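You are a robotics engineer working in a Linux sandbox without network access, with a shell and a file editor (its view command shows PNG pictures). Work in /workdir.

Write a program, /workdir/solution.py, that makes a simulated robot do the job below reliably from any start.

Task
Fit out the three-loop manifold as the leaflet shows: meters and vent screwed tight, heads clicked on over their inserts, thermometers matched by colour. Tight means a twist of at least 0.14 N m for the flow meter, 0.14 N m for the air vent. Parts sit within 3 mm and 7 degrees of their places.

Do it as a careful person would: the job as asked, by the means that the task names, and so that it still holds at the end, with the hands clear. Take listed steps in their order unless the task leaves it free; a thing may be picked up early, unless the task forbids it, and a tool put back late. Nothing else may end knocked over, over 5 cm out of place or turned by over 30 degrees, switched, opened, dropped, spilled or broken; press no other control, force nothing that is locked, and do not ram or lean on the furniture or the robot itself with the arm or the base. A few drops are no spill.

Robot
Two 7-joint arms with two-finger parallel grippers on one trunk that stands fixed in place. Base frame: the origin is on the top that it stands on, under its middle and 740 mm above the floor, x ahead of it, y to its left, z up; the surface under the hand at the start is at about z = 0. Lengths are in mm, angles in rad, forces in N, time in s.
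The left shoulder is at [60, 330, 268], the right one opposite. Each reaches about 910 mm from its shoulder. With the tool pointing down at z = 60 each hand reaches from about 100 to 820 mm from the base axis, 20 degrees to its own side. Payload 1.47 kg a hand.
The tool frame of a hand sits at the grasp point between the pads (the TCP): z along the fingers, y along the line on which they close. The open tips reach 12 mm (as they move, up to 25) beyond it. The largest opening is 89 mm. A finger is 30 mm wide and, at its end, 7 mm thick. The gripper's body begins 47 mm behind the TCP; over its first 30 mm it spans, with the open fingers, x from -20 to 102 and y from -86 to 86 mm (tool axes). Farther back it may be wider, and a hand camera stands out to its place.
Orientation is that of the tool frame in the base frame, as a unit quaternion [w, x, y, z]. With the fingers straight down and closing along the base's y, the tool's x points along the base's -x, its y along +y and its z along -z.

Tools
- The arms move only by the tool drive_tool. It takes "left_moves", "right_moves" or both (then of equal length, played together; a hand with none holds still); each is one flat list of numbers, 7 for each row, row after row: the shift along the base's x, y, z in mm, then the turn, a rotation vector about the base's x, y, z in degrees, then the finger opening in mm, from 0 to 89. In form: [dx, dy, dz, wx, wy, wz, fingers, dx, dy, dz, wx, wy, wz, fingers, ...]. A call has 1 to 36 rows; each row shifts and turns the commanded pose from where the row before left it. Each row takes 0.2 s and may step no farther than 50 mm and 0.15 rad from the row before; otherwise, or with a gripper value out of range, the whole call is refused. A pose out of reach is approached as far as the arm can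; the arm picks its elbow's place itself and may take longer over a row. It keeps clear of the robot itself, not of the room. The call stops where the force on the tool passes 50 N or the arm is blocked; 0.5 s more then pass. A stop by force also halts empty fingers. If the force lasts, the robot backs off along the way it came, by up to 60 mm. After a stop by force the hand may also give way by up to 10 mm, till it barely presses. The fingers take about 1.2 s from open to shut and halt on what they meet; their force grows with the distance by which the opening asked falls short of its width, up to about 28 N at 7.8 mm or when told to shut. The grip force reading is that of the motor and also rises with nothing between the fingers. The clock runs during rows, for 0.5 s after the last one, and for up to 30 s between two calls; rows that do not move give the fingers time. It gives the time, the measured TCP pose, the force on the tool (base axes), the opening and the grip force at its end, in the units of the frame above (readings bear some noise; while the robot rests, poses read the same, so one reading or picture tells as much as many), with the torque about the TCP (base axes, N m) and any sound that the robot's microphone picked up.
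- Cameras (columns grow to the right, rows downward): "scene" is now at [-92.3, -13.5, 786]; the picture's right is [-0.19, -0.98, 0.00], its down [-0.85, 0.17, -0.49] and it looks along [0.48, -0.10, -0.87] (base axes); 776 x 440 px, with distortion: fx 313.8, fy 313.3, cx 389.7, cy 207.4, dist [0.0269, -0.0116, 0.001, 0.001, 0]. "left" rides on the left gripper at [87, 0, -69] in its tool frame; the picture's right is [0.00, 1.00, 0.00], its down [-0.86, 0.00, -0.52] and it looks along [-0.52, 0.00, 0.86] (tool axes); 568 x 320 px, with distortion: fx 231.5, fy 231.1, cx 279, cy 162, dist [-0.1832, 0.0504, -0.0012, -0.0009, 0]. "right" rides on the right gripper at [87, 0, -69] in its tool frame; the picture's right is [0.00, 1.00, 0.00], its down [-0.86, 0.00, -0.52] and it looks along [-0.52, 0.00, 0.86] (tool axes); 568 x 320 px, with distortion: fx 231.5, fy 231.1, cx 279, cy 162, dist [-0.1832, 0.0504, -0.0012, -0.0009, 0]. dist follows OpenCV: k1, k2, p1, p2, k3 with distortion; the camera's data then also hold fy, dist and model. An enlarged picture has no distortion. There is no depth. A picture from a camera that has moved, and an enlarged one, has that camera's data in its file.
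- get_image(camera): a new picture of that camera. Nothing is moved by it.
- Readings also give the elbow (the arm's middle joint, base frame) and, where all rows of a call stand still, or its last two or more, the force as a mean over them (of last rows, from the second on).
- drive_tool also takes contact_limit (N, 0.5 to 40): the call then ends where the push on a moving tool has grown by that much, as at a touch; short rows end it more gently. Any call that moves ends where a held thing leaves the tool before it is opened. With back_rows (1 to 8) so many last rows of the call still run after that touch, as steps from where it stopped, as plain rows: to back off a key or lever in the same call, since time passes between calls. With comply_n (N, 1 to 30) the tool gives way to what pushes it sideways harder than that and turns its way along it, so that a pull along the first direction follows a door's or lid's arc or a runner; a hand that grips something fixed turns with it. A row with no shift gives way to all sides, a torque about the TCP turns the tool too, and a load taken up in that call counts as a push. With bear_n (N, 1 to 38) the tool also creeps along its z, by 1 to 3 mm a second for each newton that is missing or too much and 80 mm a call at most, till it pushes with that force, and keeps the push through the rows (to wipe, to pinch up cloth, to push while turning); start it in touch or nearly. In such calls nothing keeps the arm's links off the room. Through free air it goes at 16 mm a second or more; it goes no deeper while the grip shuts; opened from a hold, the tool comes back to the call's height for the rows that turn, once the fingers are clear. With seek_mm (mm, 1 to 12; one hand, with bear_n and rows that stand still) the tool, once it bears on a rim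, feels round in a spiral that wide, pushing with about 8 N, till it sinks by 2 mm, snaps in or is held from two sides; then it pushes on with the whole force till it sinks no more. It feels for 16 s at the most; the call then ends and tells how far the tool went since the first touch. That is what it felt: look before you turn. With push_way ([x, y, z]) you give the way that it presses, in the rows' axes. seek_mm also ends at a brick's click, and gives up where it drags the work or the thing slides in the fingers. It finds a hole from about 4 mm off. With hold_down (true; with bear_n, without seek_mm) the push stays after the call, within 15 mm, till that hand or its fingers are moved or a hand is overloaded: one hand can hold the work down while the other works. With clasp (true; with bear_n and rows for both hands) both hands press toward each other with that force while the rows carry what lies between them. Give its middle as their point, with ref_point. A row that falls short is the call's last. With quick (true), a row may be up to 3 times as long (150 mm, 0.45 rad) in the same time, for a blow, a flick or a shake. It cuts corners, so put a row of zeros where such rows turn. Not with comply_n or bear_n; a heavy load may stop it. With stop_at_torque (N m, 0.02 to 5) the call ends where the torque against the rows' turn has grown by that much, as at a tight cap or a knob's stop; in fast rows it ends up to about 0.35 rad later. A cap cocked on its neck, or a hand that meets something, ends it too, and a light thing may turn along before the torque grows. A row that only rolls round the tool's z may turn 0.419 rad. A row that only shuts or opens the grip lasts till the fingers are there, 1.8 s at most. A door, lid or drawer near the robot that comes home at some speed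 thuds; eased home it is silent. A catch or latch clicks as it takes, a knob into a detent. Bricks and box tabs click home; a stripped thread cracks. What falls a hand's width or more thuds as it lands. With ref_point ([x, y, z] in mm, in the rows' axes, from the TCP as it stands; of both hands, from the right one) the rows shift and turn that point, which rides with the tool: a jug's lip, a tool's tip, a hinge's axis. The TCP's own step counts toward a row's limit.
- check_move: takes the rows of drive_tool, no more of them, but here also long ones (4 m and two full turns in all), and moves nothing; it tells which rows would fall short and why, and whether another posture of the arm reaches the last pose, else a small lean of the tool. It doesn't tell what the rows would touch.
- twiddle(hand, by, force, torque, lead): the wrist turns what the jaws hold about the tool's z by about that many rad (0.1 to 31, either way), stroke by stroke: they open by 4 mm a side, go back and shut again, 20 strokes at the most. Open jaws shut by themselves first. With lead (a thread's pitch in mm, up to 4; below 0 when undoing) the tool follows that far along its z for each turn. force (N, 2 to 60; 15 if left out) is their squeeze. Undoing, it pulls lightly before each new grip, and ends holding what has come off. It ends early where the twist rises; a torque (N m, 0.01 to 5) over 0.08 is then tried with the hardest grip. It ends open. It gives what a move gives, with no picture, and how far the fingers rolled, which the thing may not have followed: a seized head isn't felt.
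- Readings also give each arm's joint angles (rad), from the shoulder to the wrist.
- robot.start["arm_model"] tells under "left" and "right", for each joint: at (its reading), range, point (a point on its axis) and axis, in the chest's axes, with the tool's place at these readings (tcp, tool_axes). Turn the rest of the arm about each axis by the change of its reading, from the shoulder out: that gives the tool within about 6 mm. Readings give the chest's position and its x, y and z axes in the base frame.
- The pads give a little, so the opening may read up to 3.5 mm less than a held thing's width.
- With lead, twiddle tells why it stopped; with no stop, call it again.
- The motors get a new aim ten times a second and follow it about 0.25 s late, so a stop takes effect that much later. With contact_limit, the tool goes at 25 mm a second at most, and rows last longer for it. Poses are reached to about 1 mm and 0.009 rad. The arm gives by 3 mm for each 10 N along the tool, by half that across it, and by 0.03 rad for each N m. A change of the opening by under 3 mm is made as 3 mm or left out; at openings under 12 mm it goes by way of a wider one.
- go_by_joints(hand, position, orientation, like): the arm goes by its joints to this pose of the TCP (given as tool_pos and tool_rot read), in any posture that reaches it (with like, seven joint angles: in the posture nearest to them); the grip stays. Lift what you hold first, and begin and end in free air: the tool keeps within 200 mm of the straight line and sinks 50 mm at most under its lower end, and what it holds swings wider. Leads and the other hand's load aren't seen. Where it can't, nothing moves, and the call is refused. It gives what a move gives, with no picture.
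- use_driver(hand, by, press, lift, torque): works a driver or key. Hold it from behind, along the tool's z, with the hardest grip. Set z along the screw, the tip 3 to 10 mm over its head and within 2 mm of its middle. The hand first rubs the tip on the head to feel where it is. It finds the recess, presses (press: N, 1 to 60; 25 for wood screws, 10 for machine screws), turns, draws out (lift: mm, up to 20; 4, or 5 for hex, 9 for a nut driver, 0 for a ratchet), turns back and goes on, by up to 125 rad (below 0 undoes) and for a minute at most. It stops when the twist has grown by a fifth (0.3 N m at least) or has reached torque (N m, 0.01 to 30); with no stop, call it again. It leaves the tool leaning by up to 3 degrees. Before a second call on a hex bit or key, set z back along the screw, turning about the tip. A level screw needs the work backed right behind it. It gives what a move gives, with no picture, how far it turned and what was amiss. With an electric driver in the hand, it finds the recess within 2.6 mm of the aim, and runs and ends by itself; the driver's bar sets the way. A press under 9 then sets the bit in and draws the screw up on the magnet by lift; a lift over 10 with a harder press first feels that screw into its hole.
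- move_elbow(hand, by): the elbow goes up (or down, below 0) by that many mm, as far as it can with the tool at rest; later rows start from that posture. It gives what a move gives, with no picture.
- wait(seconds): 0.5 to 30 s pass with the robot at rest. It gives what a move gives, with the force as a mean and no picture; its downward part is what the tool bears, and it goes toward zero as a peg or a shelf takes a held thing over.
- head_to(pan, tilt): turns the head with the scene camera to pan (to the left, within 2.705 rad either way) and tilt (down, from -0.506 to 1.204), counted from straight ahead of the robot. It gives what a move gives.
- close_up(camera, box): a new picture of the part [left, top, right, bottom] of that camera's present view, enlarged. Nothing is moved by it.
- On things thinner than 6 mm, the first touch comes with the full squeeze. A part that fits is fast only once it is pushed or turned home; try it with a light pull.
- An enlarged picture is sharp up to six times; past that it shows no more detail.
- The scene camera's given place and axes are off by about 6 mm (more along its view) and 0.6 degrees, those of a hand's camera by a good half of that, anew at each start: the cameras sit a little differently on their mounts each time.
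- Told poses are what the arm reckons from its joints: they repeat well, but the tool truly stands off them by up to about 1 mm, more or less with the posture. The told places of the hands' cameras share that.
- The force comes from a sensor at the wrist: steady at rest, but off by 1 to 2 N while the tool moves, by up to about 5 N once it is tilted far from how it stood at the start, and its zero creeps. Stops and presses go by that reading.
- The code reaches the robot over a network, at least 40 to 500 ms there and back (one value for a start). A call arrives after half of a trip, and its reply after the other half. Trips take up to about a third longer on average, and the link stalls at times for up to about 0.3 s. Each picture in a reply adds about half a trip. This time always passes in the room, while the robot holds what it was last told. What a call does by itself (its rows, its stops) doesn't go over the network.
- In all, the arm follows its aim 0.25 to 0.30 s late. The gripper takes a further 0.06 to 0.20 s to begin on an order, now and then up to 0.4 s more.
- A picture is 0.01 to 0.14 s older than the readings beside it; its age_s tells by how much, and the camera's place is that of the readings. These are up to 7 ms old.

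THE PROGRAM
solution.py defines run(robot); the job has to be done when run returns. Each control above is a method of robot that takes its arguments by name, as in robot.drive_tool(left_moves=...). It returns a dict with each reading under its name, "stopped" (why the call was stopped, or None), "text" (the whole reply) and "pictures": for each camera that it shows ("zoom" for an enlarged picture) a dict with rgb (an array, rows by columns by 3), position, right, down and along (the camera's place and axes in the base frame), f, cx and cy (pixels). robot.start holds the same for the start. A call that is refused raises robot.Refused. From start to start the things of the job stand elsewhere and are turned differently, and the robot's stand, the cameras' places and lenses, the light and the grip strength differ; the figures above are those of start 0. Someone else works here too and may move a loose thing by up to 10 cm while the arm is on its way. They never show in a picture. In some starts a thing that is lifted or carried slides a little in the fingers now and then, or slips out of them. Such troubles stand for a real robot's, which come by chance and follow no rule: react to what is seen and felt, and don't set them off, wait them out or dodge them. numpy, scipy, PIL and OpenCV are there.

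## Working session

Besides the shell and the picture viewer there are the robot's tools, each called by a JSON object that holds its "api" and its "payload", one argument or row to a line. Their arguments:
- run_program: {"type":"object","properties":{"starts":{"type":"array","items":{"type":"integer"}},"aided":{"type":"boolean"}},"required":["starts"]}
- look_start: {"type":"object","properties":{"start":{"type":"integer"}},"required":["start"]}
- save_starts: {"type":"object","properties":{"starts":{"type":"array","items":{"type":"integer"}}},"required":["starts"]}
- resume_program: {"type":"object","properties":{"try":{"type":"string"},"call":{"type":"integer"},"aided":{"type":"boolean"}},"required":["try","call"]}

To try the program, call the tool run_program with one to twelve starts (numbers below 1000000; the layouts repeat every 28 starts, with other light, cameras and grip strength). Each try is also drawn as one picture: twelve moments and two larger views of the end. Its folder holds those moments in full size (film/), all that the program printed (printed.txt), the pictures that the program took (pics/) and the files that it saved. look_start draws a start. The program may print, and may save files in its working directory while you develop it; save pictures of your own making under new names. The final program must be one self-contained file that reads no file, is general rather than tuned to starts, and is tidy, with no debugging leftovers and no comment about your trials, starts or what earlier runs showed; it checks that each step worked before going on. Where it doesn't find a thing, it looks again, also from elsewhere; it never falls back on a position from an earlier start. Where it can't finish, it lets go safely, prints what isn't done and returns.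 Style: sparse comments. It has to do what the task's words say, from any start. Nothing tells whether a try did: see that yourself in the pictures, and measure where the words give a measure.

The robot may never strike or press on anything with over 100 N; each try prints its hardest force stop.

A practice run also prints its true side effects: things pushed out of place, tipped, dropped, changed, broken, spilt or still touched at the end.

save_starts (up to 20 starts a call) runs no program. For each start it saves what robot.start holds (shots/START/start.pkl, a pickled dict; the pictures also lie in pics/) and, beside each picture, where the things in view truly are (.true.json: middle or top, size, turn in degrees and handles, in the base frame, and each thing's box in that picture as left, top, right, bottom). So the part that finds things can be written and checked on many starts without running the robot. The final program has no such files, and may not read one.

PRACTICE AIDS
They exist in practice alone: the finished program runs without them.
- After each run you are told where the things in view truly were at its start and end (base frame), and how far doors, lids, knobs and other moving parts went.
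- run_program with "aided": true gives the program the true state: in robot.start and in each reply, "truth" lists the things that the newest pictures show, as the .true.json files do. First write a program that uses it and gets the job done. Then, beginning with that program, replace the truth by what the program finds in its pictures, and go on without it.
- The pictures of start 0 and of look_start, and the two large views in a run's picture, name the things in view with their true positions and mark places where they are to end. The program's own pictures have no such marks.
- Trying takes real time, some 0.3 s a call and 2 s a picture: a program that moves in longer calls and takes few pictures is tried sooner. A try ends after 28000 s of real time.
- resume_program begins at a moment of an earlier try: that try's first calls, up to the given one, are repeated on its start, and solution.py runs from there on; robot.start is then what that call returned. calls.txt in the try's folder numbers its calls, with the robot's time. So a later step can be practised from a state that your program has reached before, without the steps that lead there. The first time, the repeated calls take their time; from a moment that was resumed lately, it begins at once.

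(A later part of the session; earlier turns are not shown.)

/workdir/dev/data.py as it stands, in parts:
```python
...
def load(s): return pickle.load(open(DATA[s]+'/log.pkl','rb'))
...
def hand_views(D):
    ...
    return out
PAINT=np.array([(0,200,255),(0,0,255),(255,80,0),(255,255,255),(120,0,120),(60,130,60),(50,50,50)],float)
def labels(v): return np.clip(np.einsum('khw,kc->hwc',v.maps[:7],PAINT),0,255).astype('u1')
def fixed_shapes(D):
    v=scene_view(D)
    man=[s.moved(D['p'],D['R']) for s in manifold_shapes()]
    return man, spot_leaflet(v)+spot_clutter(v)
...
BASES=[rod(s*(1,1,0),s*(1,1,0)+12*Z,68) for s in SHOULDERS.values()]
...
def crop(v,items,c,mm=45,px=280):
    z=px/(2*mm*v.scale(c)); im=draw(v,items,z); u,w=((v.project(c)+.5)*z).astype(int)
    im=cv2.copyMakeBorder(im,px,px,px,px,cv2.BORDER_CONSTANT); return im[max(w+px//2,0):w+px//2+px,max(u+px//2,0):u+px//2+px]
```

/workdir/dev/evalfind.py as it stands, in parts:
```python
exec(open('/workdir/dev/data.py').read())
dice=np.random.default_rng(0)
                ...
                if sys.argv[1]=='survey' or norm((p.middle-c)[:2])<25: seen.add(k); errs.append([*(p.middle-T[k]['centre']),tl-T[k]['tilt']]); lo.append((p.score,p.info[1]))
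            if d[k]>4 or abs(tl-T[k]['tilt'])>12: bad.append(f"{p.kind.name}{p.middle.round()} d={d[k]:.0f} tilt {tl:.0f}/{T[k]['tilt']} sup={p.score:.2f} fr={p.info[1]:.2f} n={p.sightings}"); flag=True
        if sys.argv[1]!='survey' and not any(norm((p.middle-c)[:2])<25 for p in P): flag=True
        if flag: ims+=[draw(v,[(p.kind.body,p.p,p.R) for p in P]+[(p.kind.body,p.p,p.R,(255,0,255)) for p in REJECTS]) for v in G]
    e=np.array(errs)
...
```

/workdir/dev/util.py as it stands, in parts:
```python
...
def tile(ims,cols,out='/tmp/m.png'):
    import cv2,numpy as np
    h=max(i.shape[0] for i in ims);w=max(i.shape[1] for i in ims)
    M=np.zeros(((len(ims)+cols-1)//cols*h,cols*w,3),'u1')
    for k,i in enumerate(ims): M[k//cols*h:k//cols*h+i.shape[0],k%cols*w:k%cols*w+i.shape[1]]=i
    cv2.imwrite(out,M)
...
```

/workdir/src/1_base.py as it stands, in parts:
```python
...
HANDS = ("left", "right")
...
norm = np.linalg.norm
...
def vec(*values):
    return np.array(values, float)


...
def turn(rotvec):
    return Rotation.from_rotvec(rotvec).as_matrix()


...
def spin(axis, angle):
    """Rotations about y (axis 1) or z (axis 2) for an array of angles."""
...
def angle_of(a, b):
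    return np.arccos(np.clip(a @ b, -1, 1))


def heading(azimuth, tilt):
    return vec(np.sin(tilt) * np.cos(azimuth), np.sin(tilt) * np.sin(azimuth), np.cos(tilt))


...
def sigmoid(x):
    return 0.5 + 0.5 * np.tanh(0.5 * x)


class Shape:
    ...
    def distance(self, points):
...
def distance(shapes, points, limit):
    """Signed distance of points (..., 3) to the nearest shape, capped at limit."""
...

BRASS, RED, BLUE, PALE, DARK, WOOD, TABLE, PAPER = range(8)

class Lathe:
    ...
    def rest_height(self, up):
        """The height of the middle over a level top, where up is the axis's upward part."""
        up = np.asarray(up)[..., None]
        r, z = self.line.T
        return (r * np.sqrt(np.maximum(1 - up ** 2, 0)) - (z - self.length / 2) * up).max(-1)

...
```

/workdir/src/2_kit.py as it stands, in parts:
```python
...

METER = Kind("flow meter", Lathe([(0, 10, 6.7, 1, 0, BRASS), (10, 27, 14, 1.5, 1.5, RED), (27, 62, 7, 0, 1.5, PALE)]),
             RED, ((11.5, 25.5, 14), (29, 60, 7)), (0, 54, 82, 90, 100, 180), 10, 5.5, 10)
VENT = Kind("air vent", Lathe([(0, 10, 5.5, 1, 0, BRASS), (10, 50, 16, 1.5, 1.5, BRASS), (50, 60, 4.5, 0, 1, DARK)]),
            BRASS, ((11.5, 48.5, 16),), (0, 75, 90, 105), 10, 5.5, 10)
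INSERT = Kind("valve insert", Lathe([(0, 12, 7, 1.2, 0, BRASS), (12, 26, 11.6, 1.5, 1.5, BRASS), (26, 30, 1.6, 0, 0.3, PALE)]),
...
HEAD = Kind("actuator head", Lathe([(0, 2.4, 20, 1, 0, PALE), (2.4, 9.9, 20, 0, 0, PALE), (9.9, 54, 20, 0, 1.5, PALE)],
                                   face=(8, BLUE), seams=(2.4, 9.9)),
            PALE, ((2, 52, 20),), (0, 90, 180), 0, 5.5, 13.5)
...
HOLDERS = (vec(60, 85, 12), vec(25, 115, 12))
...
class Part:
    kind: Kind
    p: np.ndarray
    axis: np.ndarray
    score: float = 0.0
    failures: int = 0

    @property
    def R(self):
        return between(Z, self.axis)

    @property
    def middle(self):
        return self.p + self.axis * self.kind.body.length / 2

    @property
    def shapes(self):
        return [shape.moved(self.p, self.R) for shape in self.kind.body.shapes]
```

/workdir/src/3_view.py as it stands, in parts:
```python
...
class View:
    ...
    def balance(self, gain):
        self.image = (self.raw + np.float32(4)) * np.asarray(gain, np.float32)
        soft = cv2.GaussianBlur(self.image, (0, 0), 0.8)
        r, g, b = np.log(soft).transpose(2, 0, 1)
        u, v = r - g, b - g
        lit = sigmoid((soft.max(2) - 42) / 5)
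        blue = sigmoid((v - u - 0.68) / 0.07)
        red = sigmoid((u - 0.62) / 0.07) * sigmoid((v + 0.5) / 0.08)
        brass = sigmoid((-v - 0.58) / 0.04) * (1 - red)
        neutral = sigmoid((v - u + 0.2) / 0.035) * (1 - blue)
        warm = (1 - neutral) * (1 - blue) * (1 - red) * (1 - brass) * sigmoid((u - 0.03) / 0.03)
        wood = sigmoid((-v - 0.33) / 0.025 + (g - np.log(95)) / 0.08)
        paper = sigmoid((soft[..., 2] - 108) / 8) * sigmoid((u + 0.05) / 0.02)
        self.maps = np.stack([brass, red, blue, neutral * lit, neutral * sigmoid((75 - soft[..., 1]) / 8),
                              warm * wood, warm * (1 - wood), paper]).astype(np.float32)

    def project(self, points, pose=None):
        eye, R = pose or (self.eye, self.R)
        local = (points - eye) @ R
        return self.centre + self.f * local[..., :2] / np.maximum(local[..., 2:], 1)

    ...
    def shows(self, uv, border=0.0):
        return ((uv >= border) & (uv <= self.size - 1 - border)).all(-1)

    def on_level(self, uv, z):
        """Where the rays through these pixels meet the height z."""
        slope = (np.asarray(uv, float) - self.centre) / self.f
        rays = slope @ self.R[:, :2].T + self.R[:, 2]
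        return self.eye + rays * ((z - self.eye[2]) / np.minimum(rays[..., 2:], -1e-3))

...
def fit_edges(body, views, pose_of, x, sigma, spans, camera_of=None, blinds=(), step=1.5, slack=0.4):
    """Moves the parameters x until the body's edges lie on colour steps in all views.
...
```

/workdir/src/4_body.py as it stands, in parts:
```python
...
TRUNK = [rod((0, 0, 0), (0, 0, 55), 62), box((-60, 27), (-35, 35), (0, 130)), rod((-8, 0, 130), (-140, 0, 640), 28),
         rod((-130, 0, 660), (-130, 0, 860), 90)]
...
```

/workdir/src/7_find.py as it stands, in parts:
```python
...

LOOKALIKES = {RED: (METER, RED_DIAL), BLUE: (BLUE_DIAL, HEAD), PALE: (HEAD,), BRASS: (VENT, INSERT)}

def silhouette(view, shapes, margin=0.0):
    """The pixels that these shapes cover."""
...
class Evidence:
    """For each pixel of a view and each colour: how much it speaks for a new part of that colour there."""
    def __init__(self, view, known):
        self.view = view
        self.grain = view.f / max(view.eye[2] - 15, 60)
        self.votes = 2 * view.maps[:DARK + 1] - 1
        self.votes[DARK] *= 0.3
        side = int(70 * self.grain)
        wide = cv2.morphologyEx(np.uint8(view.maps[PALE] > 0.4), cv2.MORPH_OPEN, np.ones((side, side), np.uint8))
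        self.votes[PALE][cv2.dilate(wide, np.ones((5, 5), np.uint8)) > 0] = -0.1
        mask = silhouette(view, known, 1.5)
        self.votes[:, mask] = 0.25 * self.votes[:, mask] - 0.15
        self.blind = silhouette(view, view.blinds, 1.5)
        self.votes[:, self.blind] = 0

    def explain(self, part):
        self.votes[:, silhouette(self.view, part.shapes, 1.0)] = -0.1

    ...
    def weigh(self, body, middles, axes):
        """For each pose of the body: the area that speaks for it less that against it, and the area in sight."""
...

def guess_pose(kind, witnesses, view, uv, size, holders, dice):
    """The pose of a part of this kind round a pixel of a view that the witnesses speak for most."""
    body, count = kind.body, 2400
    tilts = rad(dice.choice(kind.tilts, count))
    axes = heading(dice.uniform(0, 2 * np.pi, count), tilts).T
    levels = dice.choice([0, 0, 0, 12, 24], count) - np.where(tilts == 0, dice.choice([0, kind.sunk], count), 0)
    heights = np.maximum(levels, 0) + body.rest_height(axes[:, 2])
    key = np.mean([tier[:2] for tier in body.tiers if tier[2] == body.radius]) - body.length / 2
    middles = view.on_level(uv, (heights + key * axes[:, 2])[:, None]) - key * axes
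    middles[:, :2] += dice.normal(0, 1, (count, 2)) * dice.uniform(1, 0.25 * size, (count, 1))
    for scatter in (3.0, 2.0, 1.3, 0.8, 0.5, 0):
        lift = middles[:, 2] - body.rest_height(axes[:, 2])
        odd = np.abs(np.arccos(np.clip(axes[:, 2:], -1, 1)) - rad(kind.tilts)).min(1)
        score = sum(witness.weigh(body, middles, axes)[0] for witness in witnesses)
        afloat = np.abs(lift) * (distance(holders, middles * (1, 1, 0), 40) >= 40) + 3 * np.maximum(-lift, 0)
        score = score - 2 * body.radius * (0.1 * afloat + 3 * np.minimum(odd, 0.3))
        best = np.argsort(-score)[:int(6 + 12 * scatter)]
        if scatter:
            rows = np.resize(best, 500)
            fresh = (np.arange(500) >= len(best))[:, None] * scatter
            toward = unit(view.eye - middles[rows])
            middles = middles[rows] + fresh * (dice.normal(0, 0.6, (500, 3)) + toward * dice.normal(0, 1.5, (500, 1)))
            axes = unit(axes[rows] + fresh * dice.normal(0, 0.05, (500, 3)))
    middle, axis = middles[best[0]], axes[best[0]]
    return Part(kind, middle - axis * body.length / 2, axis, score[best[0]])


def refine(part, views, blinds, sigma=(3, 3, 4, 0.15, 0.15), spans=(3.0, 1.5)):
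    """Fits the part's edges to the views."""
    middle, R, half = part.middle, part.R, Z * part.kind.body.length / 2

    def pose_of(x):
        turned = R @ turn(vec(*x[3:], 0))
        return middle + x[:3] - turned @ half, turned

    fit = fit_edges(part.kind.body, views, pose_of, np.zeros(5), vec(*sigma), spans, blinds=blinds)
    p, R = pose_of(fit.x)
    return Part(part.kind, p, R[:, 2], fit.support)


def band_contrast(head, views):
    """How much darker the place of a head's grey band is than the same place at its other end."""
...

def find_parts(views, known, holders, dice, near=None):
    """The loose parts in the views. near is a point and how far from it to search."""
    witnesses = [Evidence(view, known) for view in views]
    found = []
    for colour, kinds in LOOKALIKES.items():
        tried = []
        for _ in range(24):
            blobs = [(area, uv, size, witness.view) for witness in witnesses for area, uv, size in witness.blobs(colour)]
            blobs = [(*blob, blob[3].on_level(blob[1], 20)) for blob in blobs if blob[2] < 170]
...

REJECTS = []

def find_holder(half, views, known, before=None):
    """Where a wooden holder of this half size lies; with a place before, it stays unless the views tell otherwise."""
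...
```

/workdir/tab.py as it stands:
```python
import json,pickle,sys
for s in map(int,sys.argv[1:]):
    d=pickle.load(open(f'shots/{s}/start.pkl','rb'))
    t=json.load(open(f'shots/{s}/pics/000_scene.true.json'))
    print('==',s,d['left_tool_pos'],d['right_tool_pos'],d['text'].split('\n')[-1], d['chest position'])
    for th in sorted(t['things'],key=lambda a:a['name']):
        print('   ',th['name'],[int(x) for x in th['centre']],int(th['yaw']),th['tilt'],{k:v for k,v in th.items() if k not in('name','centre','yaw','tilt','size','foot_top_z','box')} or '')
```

View /tmp/m.png

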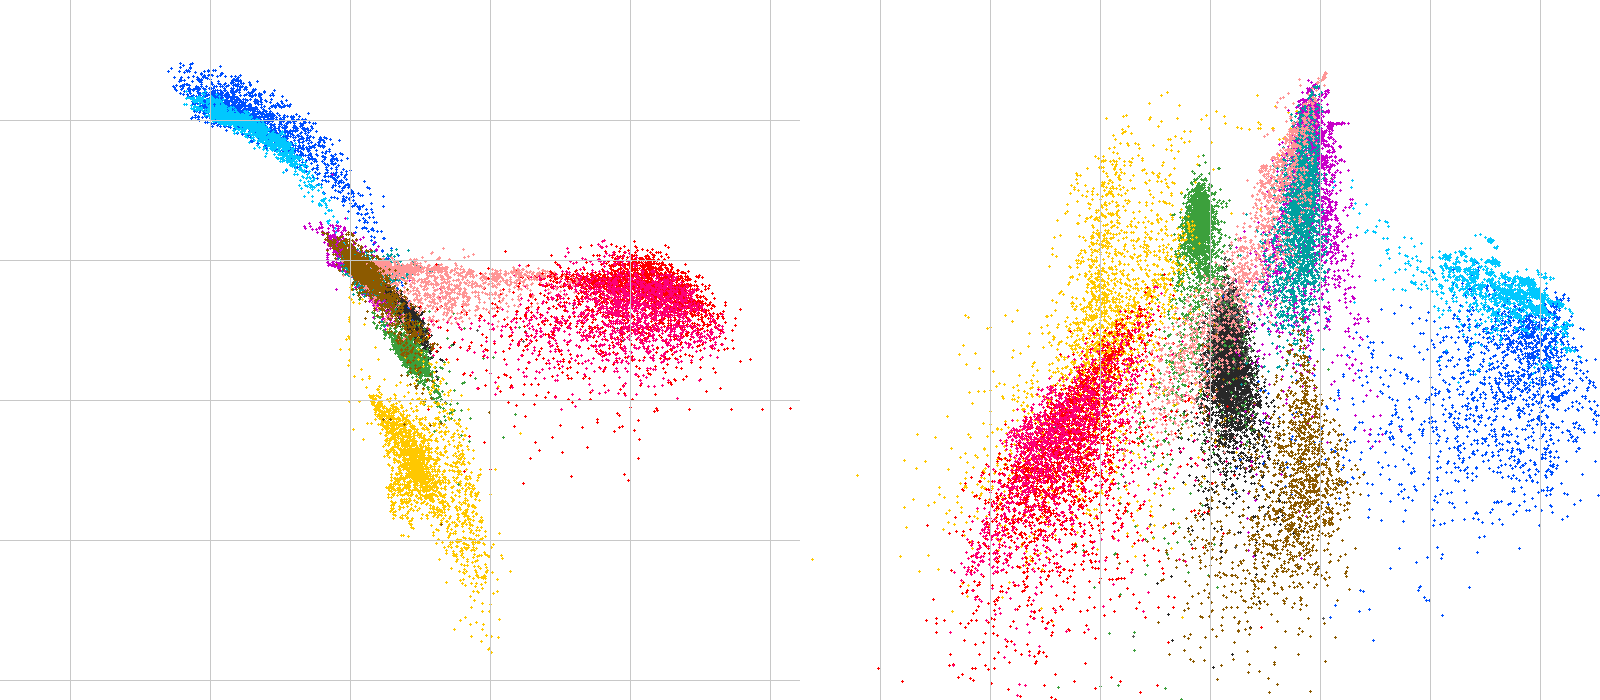

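```bash
cd /workdir && python3 - <<'E'
p='src/1_base.py'; s=open(p).read()
s=s.replace("BRASS, RED, BLUE, PALE, DARK, WOOD, TABLE, PAPER = range(8)","BRASS, RED, BLUE, PALE, GLASS, DARK, WOOD, TABLE, PAPER = range(9)")
open(p,'w').write(s)
p='src/2_kit.py'; s=open(p).read()
s=s.replace("(27, 62, 7, 0, 1.5, PALE)","(27, 62, 7, 0, 1.5, GLASS)")
s=s.replace("(0, 54, 82, 90, 100, 180)","(0, 54, 90, 100, 180)").replace("(0, 75, 90, 105)","(0, 90)")
open(p,'w').write(s)
p='src/3_view.py'; s=open(p).read()
a=s.index("        lit = sigmoid("); b=s.index("    def project(")
s=s[:a]+'''        lit = sigmoid((soft[..., 1] - 62) / 6)
        blue = sigmoid((v - u - 0.4) / 0.06)
        red = sigmoid((u - 0.58) / 0.06) * sigmoid((v + 0.52) / 0.06)
        brass = sigmoid((-v - 0.53) / 0.03) * (1 - red)
        neutral = sigmoid((v - u + 0.22) / 0.03) * (1 - blue)
        pink = sigmoid((v + 0.14) / 0.02) * sigmoid((u - 0.12) / 0.03) * (1 - 0.4 * red)
        warm = (1 - neutral) * (1 - blue) * (1 - red) * (1 - brass) * sigmoid((u - 0.03) / 0.03)
        wood = sigmoid((-v - 0.31) / 0.025 + (g - np.log(98)) / 0.08)
        paper = sigmoid((soft[..., 2] - 108) / 8) * sigmoid((u + 0.05) / 0.02)
        self.maps = np.stack([brass, red, blue, neutral * lit, np.maximum(neutral * lit, pink), neutral * (1 - lit),
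                              warm * wood, warm * (1 - wood), paper]).astype(np.float32)

'''+s[b:]
open(p,'w').write(s)
p='src/7_find.py'; s=open(p).read()
a=s.index("def guess_pose("); b=s.index("def refine(")
s=s[:a]+'''def guess_poses(kind, witnesses, view, uv, size, supports, dice):
    """Ways in which a part may lie round a pixel of a view: the best of each way to rest, and one free of rest."""
    body = kind.body
    gaps = [shape.distance(view.on_level(uv, 20)[None] * (1, 1, 0) + shape.centre * Z)[0] for shape in supports]
    tops = [2 * shape.half[2] for shape, gap in zip(supports, gaps) if gap < 8]
    rests = [(tilt, level) for tilt in kind.tilts for level in [0] + tops[:1]]
    rests += [(0, top - kind.sunk) for top in tops if top > 20 and kind.sunk]
    count = len(rests) + 1
    key = np.mean([tier[:2] for tier in body.tiers if tier[2] == body.radius]) - body.length / 2
    scale = view.scale(view.on_level(uv, 20))

    # A guess is the pixel of the widest tier, the azimuth, the tilt and the level underneath.
    guesses = np.zeros((count, 260, 5))
    guesses[..., :2] = uv + scale * dice.normal(0, 1, (count, 260, 2)) * dice.uniform(1, 0.22 * size, (count, 260, 1))
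    guesses[..., 2] = dice.uniform(0, 2 * np.pi, (count, 260))
    guesses[:-1, :, 3:] = (np.array(rests) * (np.pi / 180, 1))[:, None]
    guesses[-1, :, 3:] = np.stack([dice.normal(np.pi / 2, 0.25, 260), dice.uniform(0, 25, 260)], 1)
    freedom = np.tile(vec(0.7 * scale, 0.7 * scale, 0.07, 0, 0), (count, 1, 1))
    freedom[-1, :, 3:] = 0.06, 1.5
    for scatter in (3.0, 1.8, 1.0, 0.5, 0):
        flat = guesses.reshape(-1, 5)
        axes = heading(flat[:, 2], flat[:, 3]).T
        heights = np.abs(flat[:, 4]) + body.rest_height(axes[:, 2])
        middles = view.on_level(flat[:, :2], (heights + key * axes[:, 2])[:, None]) - key * axes
        score = sum(witness.weigh(body, middles, axes)[0] for witness in witnesses).reshape(count, -1)
        order = np.argsort(-score, axis=1)[:, :int(2 + 3 * scatter)]
        guesses = np.take_along_axis(guesses, np.tile(order, 60)[:, :100, None], 1)
        guesses[:, 2:] += scatter * freedom * dice.normal(0, 1, guesses[:, 2:].shape)
    best = order[:, 0] + np.arange(count) * score.shape[1]
    return [Part(kind, middles[k] - axes[k] * body.length / 2, axes[k], score.flat[k], at_rest=k != best[-1])
            for k in best]


'''+s[b:]
s=s.replace('''def refine(part, views, blinds, sigma=(3, 3, 4, 0.15, 0.15), spans=(3.0, 1.5)):
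    """Fits the part's edges to the views."""
    middle, R, half = part.middle, part.R, Z * part.kind.body.length / 2

    def pose_of(x):
        turned = R @ turn(vec(*x[3:], 0))
        return middle + x[:3] - turned @ half, turned

    fit = fit_edges(part.kind.body, views, pose_of, np.zeros(5), vec(*sigma), spans, blinds=blinds)
    p, R = pose_of(fit.x)
    return Part(part.kind, p, R[:, 2], fit.support)
''','''def refine(part, views, blinds):
    """Fits the part's edges to the views; a part at rest keeps its height and tilt."""
    middle, half = part.middle, Z * part.kind.body.length / 2
    R = spin(2, np.arctan2(part.axis[1], part.axis[0])) @ spin(1, angle_of(part.axis, Z))

    def pose_of(x):
        turned = R @ turn(vec(*x[3:], 0))
        return middle + x[:3] - turned @ half, turned

    sigma = vec(3, 3, 0.2, 0.01 + 0.15 * norm(part.axis[:2]), 0.01) if part.at_rest else vec(3, 3, 4, 0.15, 0.15)
    fit = fit_edges(part.kind.body, views, pose_of, np.zeros(5), sigma, (3.0, 1.5), blinds=blinds)
    p, R = pose_of(fit.x)
    return Part(part.kind, p, R[:, 2], fit.support, at_rest=part.at_rest)
''')
a=s.index("def find_parts("); b=s.index("REJECTS = []")
s=s[:a]+'''def identify(kinds, witnesses, view, uv, size, blinds, supports, dice):
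    """The part that best explains a patch of colour, if any does."""
    views = [witness.view for witness in witnesses]
    guesses = [guess for kind in kinds for guess in guess_poses(kind, witnesses, view, uv, size, supports, dice)]
    guesses.sort(key=lambda guess: -guess.score)
    best, most = None, 0
    for guess in guesses[:5]:
        if guess.score < max(0.6 * guesses[0].score, 60):
            break
        if guess.kind is HEAD and abs(guess.axis[2]) < 0.5 and band_contrast(guess, views) < 0:
            guess.p, guess.axis = guess.p + guess.axis * HEAD.body.length, -guess.axis
        part = refine(guess, views, blinds)
        body = part.kind.body
        votes, area = np.array([witness.weigh(body, part.middle[None], part.axis[None])
                                for witness in witnesses])[:, :, 0].T
        whole = body.sprites[2].min()
        part.sightings = int((area > 0.6 * whole).sum())
        merit = votes.sum() * part.score * (1.0 if part.at_rest else 0.88)
        part.info = (guess, votes.sum() / max(area.sum(), 1), merit)
        if votes.sum() > 0.25 * max(area.sum(), whole) and part.score > 0.36 and merit > most:
            best, most = part, merit
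        REJECTS.append(part)
    return best


def find_parts(views, known, supports, dice, near=None):
    """The loose parts in the views. near is a point and how far from it to search."""
    witnesses = [Evidence(view, known) for view in views]
    found = []
    for colour, kinds in LOOKALIKES.items():
        tried = []
        for _ in range(24):
            blobs = [(area, witness.view.on_level(uv, 20), witness.view, uv, size)
                     for witness in witnesses for area, uv, size in witness.blobs(colour) if size < 170]
            blobs = [blob for blob in blobs if all(norm(blob[1] - spot) > 10 for spot in tried)
                     and (near is None or norm((blob[1] - near[0])[:2]) < near[1])]
            if not blobs:
                break
            _, spot, view, uv, size = max(blobs, key=lambda blob: blob[0])
            tried.append(spot)
            present = [witness for witness in witnesses if witness.view.shows(witness.view.project(spot), -15)]
            blinds = known + supports + [shape for other in found for shape in other.shapes]
            part = identify(kinds, present, view, uv, size, blinds, supports, dice)
            if part:
                found.append(part)
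                for witness in witnesses:
                    witness.explain(part)
    return found

'''+s[b:]
open(p,'w').write(s)
p='src/2_kit.py'; s=open(p).read()
s=s.replace("    failures: int = 0\n","    at_rest: bool = False\n    sightings: int = 0\n    failures: int = 0\n")
open(p,'w').write(s)
p='dev/data.py'; s=open(p).read()
s=s.replace("(255,255,255),(120,0,120),(60,130,60),(50,50,50)]","(255,255,255),(0,0,0),(120,0,120),(60,130,60),(50,50,50)]").replace("v.maps[:7]","v.maps[:8]")
open(p,'w').write(s)
p='dev/evalfind.py'; s=open(p).read()
s=s.replace("[(p.kind.body,p.p,p.R) for p in P]+[(p.kind.body,p.p,p.R,(255,0,255)) for p in REJECTS]","[(p.kind.body,p.p,p.R) for p in P]")
s=s.replace("n={p.sightings}","n={p.sightings} rest={int(p.at_rest)}")
open(p,'w').write(s)
E
(python3 dev/evalfind.py survey > /tmp/s.txt &  python3 dev/evalfind.py near 20 24 9 0 1 12 17 > /tmp/n.txt; wait); cat /tmp/s.txt; echo; cat /tmp/n.txt
```

```text
20 12 rms [0.5 0.3 0.1 0.3] min [0.45 0.46] t 2.7 MISS []
     red thermometer[ 435. -693.   23.] d=851 tilt 101/0 sup=0.39 fr=0.59 n=2 rest=0
     red thermometer[ 478. -746.   20.] d=910 tilt 90/0 sup=0.52 fr=0.46 n=1 rest=1
24 12 rms [1.  0.9 0.2 0.5] min [0.55 0.41] t 1.8 MISS [('valve insert', [290.0, 464.0, 27.0])]
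9 12 rms [0.6 1.5 0.7 3.5] min [0.51 0.46] t 1.9 MISS [('valve insert', [155.0, 151.0, 15.0])]
0 12 rms [0.5 1.  0.2 0.3] min [0.52 0.63] t 1.9 MISS []
1 12 rms [ 1.3  1.   0.3 73.3] min [0.45 0.41] t 2.0 MISS []
     red thermometer[ 609. -412.   34.] d=963 tilt 77/0 sup=0.82 fr=0.32 n=1 rest=0
     actuator head[ 387. -297.   27.] d=2 tilt 180/0 sup=0.60 fr=0.42 n=3 rest=1
     actuator head[ 290. -270.   27.] d=0 tilt 180/0 sup=0.59 fr=0.53 n=3 rest=1
     actuator head[ -90. -303.   41.] d=273 tilt 70/90 sup=0.39 fr=0.35 n=1 rest=0
12 12 rms [1.1 0.7 0.2 0.4] min [0.55 0.44] t 2.1 MISS []
     actuator head[599. 288.  25.] d=592 tilt 76/0 sup=0.38 fr=0.28 n=1 rest=0
     actuator head[ 188. -493.   24.] d=242 tilt 94/90 sup=0.41 fr=0.79 n=1 rest=0
17 12 rms [1.3 0.7 0.2 0.6] min [0.48 0.55] t 1.9 MISS []
19 12 rms [ 0.5  1.7  0.3 45.3] min [0.42 0.59] t 1.9 MISS []
     actuator head[569.  49.  20.] d=704 tilt 90/0 sup=0.41 fr=0.91 n=1 rest=1
     valve insert[199.  15.  14.] d=1 tilt 157/0 sup=0.42 fr=0.82 n=1 rest=1
2 12 rms [ 0.6  0.5  0.2 51.9] min [0.5  0.43] t 1.4 MISS []
     actuator head[ 327. -327.   27.] d=1 tilt 180/0 sup=0.65 fr=0.43 n=2 rest=1
21 12 rms [ 0.7  1.   0.9 54.2] min [0.52 0.54] t 1.8 MISS [('valve insert', [438.0, 163.0, 11.0])]
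     actuator head[ 306. -564.   27.] d=1 tilt 180/0 sup=0.64 fr=0.54 n=3 rest=1
23 12 rms [ 0.9  0.4  0.2 54.1] min [0.47 0.31] t 1.6 MISS [('air vent', [382.0, -88.0, 29.0])]
     actuator head[ 321. -262.   27.] d=1 tilt 179/0 sup=0.63 fr=0.54 n=3 rest=1
     air vent[382. -86.  16.] d=13 tilt 90/93 sup=0.59 fr=0.66 n=1 rest=1
3 12 rms [0.3 0.9 0.2 0.4] min [0.53 0.58] t 1.9 MISS [('valve insert', [67.0, 96.0, 12.0])]
5 12 rms [0.8 1.4 0.3 0.2] min [0.43 0.48] t 1.8 MISS []
     valve insert[323.  35.  14.] d=4 tilt 157/157 sup=0.43 fr=0.55 n=1 rest=1
8 12 rms [0.6 0.3 0.2 0.3] min [0.5  0.64] t 1.5 MISS []

20 12 rms [0.4 0.2 0.1 0.5] min [0.66 0.8 ] t 0.6 MISS []
     valve insert[210.  -6.  21.] d=8 tilt 142/0 sup=0.55 fr=0.93 n=0 rest=0
     red thermometer[ 428. -676.   20.] d=833 tilt 90/0 sup=0.48 fr=0.35 n=2 rest=1
     actuator head[  45. -609.   28.] d=9 tilt 85/90 sup=0.44 fr=0.76 n=2 rest=0
24 12 rms [0.9 0.7 0.3 0.5] min [0.57 0.5 ] t 0.4 MISS [('actuator head', [172.0, -338.0, 20.0])]
     actuator head[ 301. -297.   20.] d=9 tilt 89/90 sup=0.44 fr=0.66 n=2 rest=1
     actuator head[ 295. -300.   20.] d=5 tilt 90/90 sup=0.41 fr=0.86 n=1 rest=1
9 12 rms [0.5 1.2 0.7 3.2] min [0.56 0.45] t 0.4 MISS []
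0 12 rms [0.4 0.6 0.2 0.4] min [0.59 0.66] t 0.4 MISS []
1 12 rms [1.1 0.9 0.9 2.4] min [0.51 0.78] t 0.5 MISS []
     actuator head[ 189. -278.   20.] d=8 tilt 89/90 sup=0.41 fr=0.61 n=2 rest=1
12 12 rms [0.9 0.6 0.3 0.2] min [0.58 0.46] t 0.4 MISS []
17 12 rms [0.9 0.4 0.2 0.6] min [0.57 0.66] t 0.5 MISS []
```

```bash
cd /workdir && cat > /tmp/a.py <<'E'
exec(open('/workdir/dev/data.py').read())
dice=np.random.default_rng(0); ims=[]
for s,c in ((21,(306,-564,27)),(23,(321,-262,27)),(21,(438,163,11))):
    c=vec(*c); D=load(s); VV=hand_views(D); man,clut=fixed_shapes(D); known=man[1:]+clut+TRUNK+BASES
    S=[v for v in VV if v.tag=='survey' and v.shows(v.project(c),-15)]
    REJECTS.clear(); P=find_parts(S,known,man[:1],dice,(c,40))
    for p in REJECTS: print(s,p.kind.name,p.middle.round(),round(np.degrees(np.arccos(p.axis[2]))),p.at_rest,round(p.score,2),round(p.info[0].score),np.round(p.info[1:],2))
    for v in S:
        ims.append(crop(v,[(p.kind.body,p.p,p.R) for p in P],c,50,200)); im=v.image; v.image=labels(v)[:,:,::-1]/1.2; ims.append(crop(v,[],c,50,200))
tile(ims,6)
E
python3 /tmp/a.py
```

```text
21 actuator head [ 306. -564.   27.] 179 True 0.64 3551 [5.40000e-01 2.17026e+03]
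23 actuator head [ 321. -262.   27.] 179 True 0.62 3292 [5.40000e-01 1.91735e+03]
23 actuator head [ 320. -269.   41.] 73 False 0.14 2334 [  0.24 204.08]
23 actuator head [ 323. -261.   27.] 2 True 0.33 2092 [6.40000e-01 1.24687e+03]
21 valve insert [438. 160.  12.] 67 True 0.29 587 [  0.51 158.13]
21 valve insert [439. 162.  12.] 90 True 0.36 556 [  0.52 193.54]
21 valve insert [438. 162.  10.] 99 False 0.35 542 [  0.46 151.33]
21 valve insert [438. 162.  14.] 157 True 0.27 502 [  0.46 123.54]
21 valve insert [437. 161.  15.] 0 True 0.26 370 [ 0.37 94.48]
```

View /tmp/m.png

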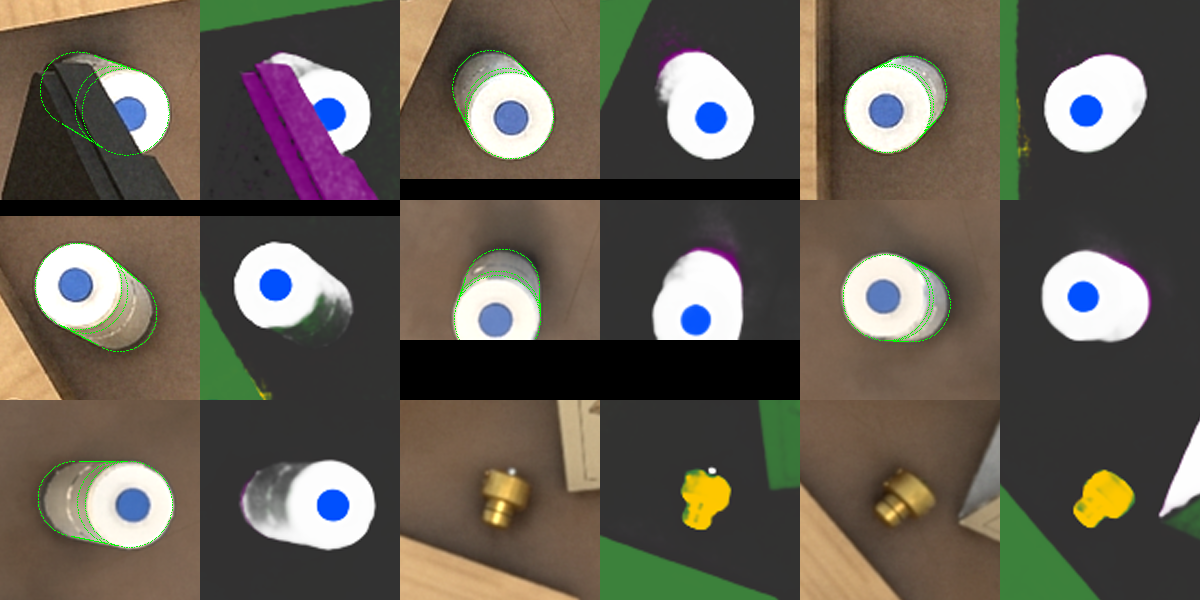

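```bash
cd /workdir && python3 - <<'E'
p='src/7_find.py'; s=open(p).read()
s=s.replace("def guess_poses(kind, witnesses, view, uv, size, supports, dice):","def guess_poses(kind, colour, witnesses, view, uv, size, supports, dice):")
s=s.replace("    key = np.mean([tier[:2] for tier in body.tiers if tier[2] == body.radius]) - body.length / 2\n","    key = body.sprites[0][np.isin(body.sprites[1], (colour, GLASS if colour == PALE else colour)), 2].mean()\n")
s=s.replace("A guess is the pixel of the widest tier,","A guess is the pixel of the colour's middle,")
s=s.replace("def identify(kinds, witnesses,","def identify(colour, witnesses,")
s=s.replace("guesses = [guess for kind in kinds for guess in guess_poses(kind, witnesses, view, uv, size, supports, dice)]","guesses = [guess for kind in LOOKALIKES[colour]\n               for guess in guess_poses(kind, colour, witnesses, view, uv, size, supports, dice)]")
s=s.replace("for colour, kinds in LOOKALIKES.items():","for colour in LOOKALIKES:").replace("identify(kinds, present","identify(colour, present")
s=s.replace("PALE: (HEAD,)","PALE: (HEAD, METER)").replace("part.score > 0.36","part.score > 0.32")
s=s.replace("""        mask = silhouette(view, known, 1.5)
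""","""        _, patches, boxes, _ = cv2.connectedComponentsWithStats(np.uint8(view.maps[RED] > 0.4))
        self.votes[RED][(patches > 0) & (boxes[:, 2:4].max(1) > 100 * self.grain)[patches]] = -0.1
        mask = silhouette(view, known, 1.5)
""")
open(p,'w').write(s)
E
(python3 dev/evalfind.py survey > /tmp/s.txt; cat /tmp/s.txt | cut -c1-150) &  python3 dev/evalfind.py near > /tmp/n.txt; wait; echo; cat /tmp/n.txt
```

```text
20 12 rms [0.5 0.3 0.1 0.3] min [0.46 0.48] t 2.6 MISS []
24 12 rms [1.  0.9 0.2 0.5] min [0.55 0.41] t 2.3 MISS [('valve insert', [290.0, 464.0, 27.0])]
9 12 rms [0.4 1.6 0.3 3.1] min [0.58 0.46] t 2.3 MISS [('valve insert', [155.0, 151.0, 15.0]), ('air vent', [285.0, -273.0, 30.0])]
     air vent[ 283. -268.   16.] d=15 tilt 90/84 sup=0.56 fr=0.62 n=1 rest=1
0 12 rms [0.5 1.  0.2 0.3] min [0.52 0.62] t 2.5 MISS []
1 12 rms [1.3 1.  0.3 1.5] min [0.45 0.41] t 2.0 MISS []
     actuator head[ -88. -297.   44.] d=271 tilt 105/90 sup=0.42 fr=0.36 n=1 rest=0
12 12 rms [1.1 0.7 0.2 0.4] min [0.56 0.44] t 2.6 MISS []
     actuator head[142. 754.  20.] d=982 tilt 90/90 sup=0.35 fr=0.66 n=2 rest=1
     actuator head[-96. 474.  27.] d=739 tilt 112/90 sup=0.33 fr=0.43 n=1 rest=0
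     actuator head[ 191. -494.   20.] d=242 tilt 90/90 sup=0.34 fr=0.81 n=1 rest=1
17 12 rms [1.2 0.7 0.2 0.6] min [0.49 0.55] t 2.3 MISS []
     actuator head[353. 690.  54.] d=999 tilt 123/0 sup=0.36 fr=0.51 n=1 rest=0
19 12 rms [ 0.5  1.7  0.3 45.3] min [0.43 0.59] t 1.8 MISS []
     actuator head[563.  49.  20.] d=702 tilt 90/0 sup=0.40 fr=0.63 n=1 rest=1
     valve insert[199.  15.  14.] d=1 tilt 157/0 sup=0.43 fr=0.81 n=1 rest=1
2 12 rms [0.6 0.6 0.2 0.2] min [0.5  0.45] t 1.7 MISS []
     flow meter[608. 463.  38.] d=744 tilt 131/90 sup=0.33 fr=0.29 n=2 rest=0
     actuator head[ 192. -489.   43.] d=184 tilt 124/90 sup=0.35 fr=0.65 n=1 rest=0
21 12 rms [0.8 1.  0.9 2. ] min [0.37 0.51] t 2.1 MISS []
23 12 rms [0.9 0.4 0.2 0.4] min [0.47 0.31] t 1.9 MISS [('air vent', [382.0, -88.0, 29.0])]
     air vent[382. -86.  16.] d=13 tilt 90/93 sup=0.59 fr=0.66 n=1 rest=1
3 12 rms [0.4 0.9 0.2 0.4] min [0.53 0.58] t 1.9 MISS [('valve insert', [67.0, 96.0, 12.0])]
5 12 rms [0.8 1.4 0.3 0.4] min [0.44 0.48] t 2.2 MISS []
8 12 rms [0.6 0.3 0.2 0.3] min [0.5  0.64] t 2.0 MISS []

20 12 rms [0.4 0.2 0.1 0.5] min [0.66 0.79] t 0.6 MISS []
     red thermometer[ 428. -676.   20.] d=833 tilt 90/0 sup=0.48 fr=0.35 n=2 rest=1
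24 12 rms [0.9 0.7 0.3 0.5] min [0.57 0.5 ] t 0.4 MISS [('actuator head', [172.0, -338.0, 20.0])]
     valve insert[222. 411.  14.] d=2 tilt 157/0 sup=0.35 fr=0.30 n=2 rest=1
     air vent[351. -74.  16.] d=12 tilt 90/90 sup=0.60 fr=0.74 n=2 rest=1
9 12 rms [0.5 1.2 0.7 3.2] min [0.56 0.45] t 0.4 MISS []
0 12 rms [0.4 0.6 0.2 0.4] min [0.59 0.66] t 0.5 MISS []
1 12 rms [1.1 0.9 0.9 2.4] min [0.51 0.79] t 0.5 MISS []
12 12 rms [0.9 0.6 0.3 0.2] min [0.58 0.45] t 0.5 MISS []
17 12 rms [0.9 0.4 0.2 0.6] min [0.56 0.67] t 0.5 MISS []
19 12 rms [0.5 1.5 0.2 0.3] min [0.55 0.79] t 0.4 MISS []
     air vent[ 331. -498.   23.] d=8 tilt 113/90 sup=0.50 fr=0.57 n=2 rest=0
2 12 rms [0.6 0.4 0.2 0.4] min [0.59 0.77] t 0.4 MISS [('flow meter', [61.0, -228.0, 14.0])]
21 12 rms [0.7 0.8 0.9 2.3] min [0.47 0.73] t 0.4 MISS []
     actuator head[ 305. -563.   27.] d=0 tilt 180/0 sup=0.54 fr=0.92 n=2 rest=1
23 12 rms [0.8 0.3 0.7 0.6] min [0.52 0.6 ] t 0.4 MISS []
     actuator head[ 248. -354.   27.] d=10 tilt 180/90 sup=0.54 fr=0.42 n=1 rest=1
3 12 rms [0.5 0.5 0.2 1. ] min [0.47 0.35] t 0.4 MISS []
5 12 rms [0.6 1.  0.3 0.4] min [0.48 0.75] t 0.5 MISS []
8 12 rms [0.4 0.6 0.3 0.4] min [0.54 0.77] t 0.3 MISS [('flow meter', [152.0, -391.0, 13.0])]
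```

```bash
cd /workdir && cat > dev/dbg.py <<'E'
exec(open('/workdir/dev/data.py').read())
dice=np.random.default_rng(0); ims=[]
for s,c in eval(sys.argv[1]):
    c=vec(*c); D=load(s); VV=hand_views(D); man,clut=fixed_shapes(D); known=man[1:]+clut+TRUNK+BASES
    S=[v for v in VV if v.tag=='survey']
    holders=[find_holder(half,[v for v in S if v.camera==h],man+clut+TRUNK) for h,half in zip(HANDS,HOLDERS)]
    S=sorted([v for v in VV if v.tag=='near'],key=lambda v:norm(v.project(c)-v.centre))[:2]
    REJECTS.clear(); P=find_parts(S,known,holders+man[:1],dice,(c,30))
    for p in REJECTS: print(s,p.kind.name,p.middle.round(),round(np.degrees(np.arccos(p.axis[2]))),p.at_rest,round(p.score,2),round(p.info[0].score),np.round(p.info[1:],2).tolist())
    for v in S:
        ims.append(crop(v,[(p.kind.body,p.p,p.R) for p in P],c,50,280)); E=Evidence(v,known); v.image=(E.votes[[BRASS,PALE,BLUE]].transpose(1,2,0)+1)*100; ims.append(crop(v,[],c,50,280))
tile(ims,4)
E
python3 dev/dbg.py "(24,(353,-75,28)),(19,(333,-498,16)),(21,(305,-563,27))"; python3 tab.py 24 | grep vent
```

```text
24 air vent [349. -74.  28.] 88 False 0.6 2790 [0.78, 1342.65]
24 air vent [349. -74.  28.] 90 True 0.6 2688 [0.79, 1559.26]
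24 air vent [347. -74.  16.] 90 True 0.47 2448 [0.77, 1091.14]
24 air vent [353. -75.  42.] 1 True 0.23 1775 [0.68, 377.73]
24 air vent [347. -73.  30.] 1 True 0.29 1769 [0.76, 497.63]
19 air vent [ 332. -496.   16.] 90 True 0.63 2736 [0.91, 1699.29]
19 air vent [ 332. -496.   15.] 87 False 0.61 2726 [0.9, 1450.84]
21 actuator head [ 306. -562.   27.] 1 True 0.69 2922 [0.82, 1966.88]
21 actuator head [ 306. -563.   27.] 179 True 0.66 2654 [0.75, 1718.9]
    air vent [348, -73, 28] 87 90 
```

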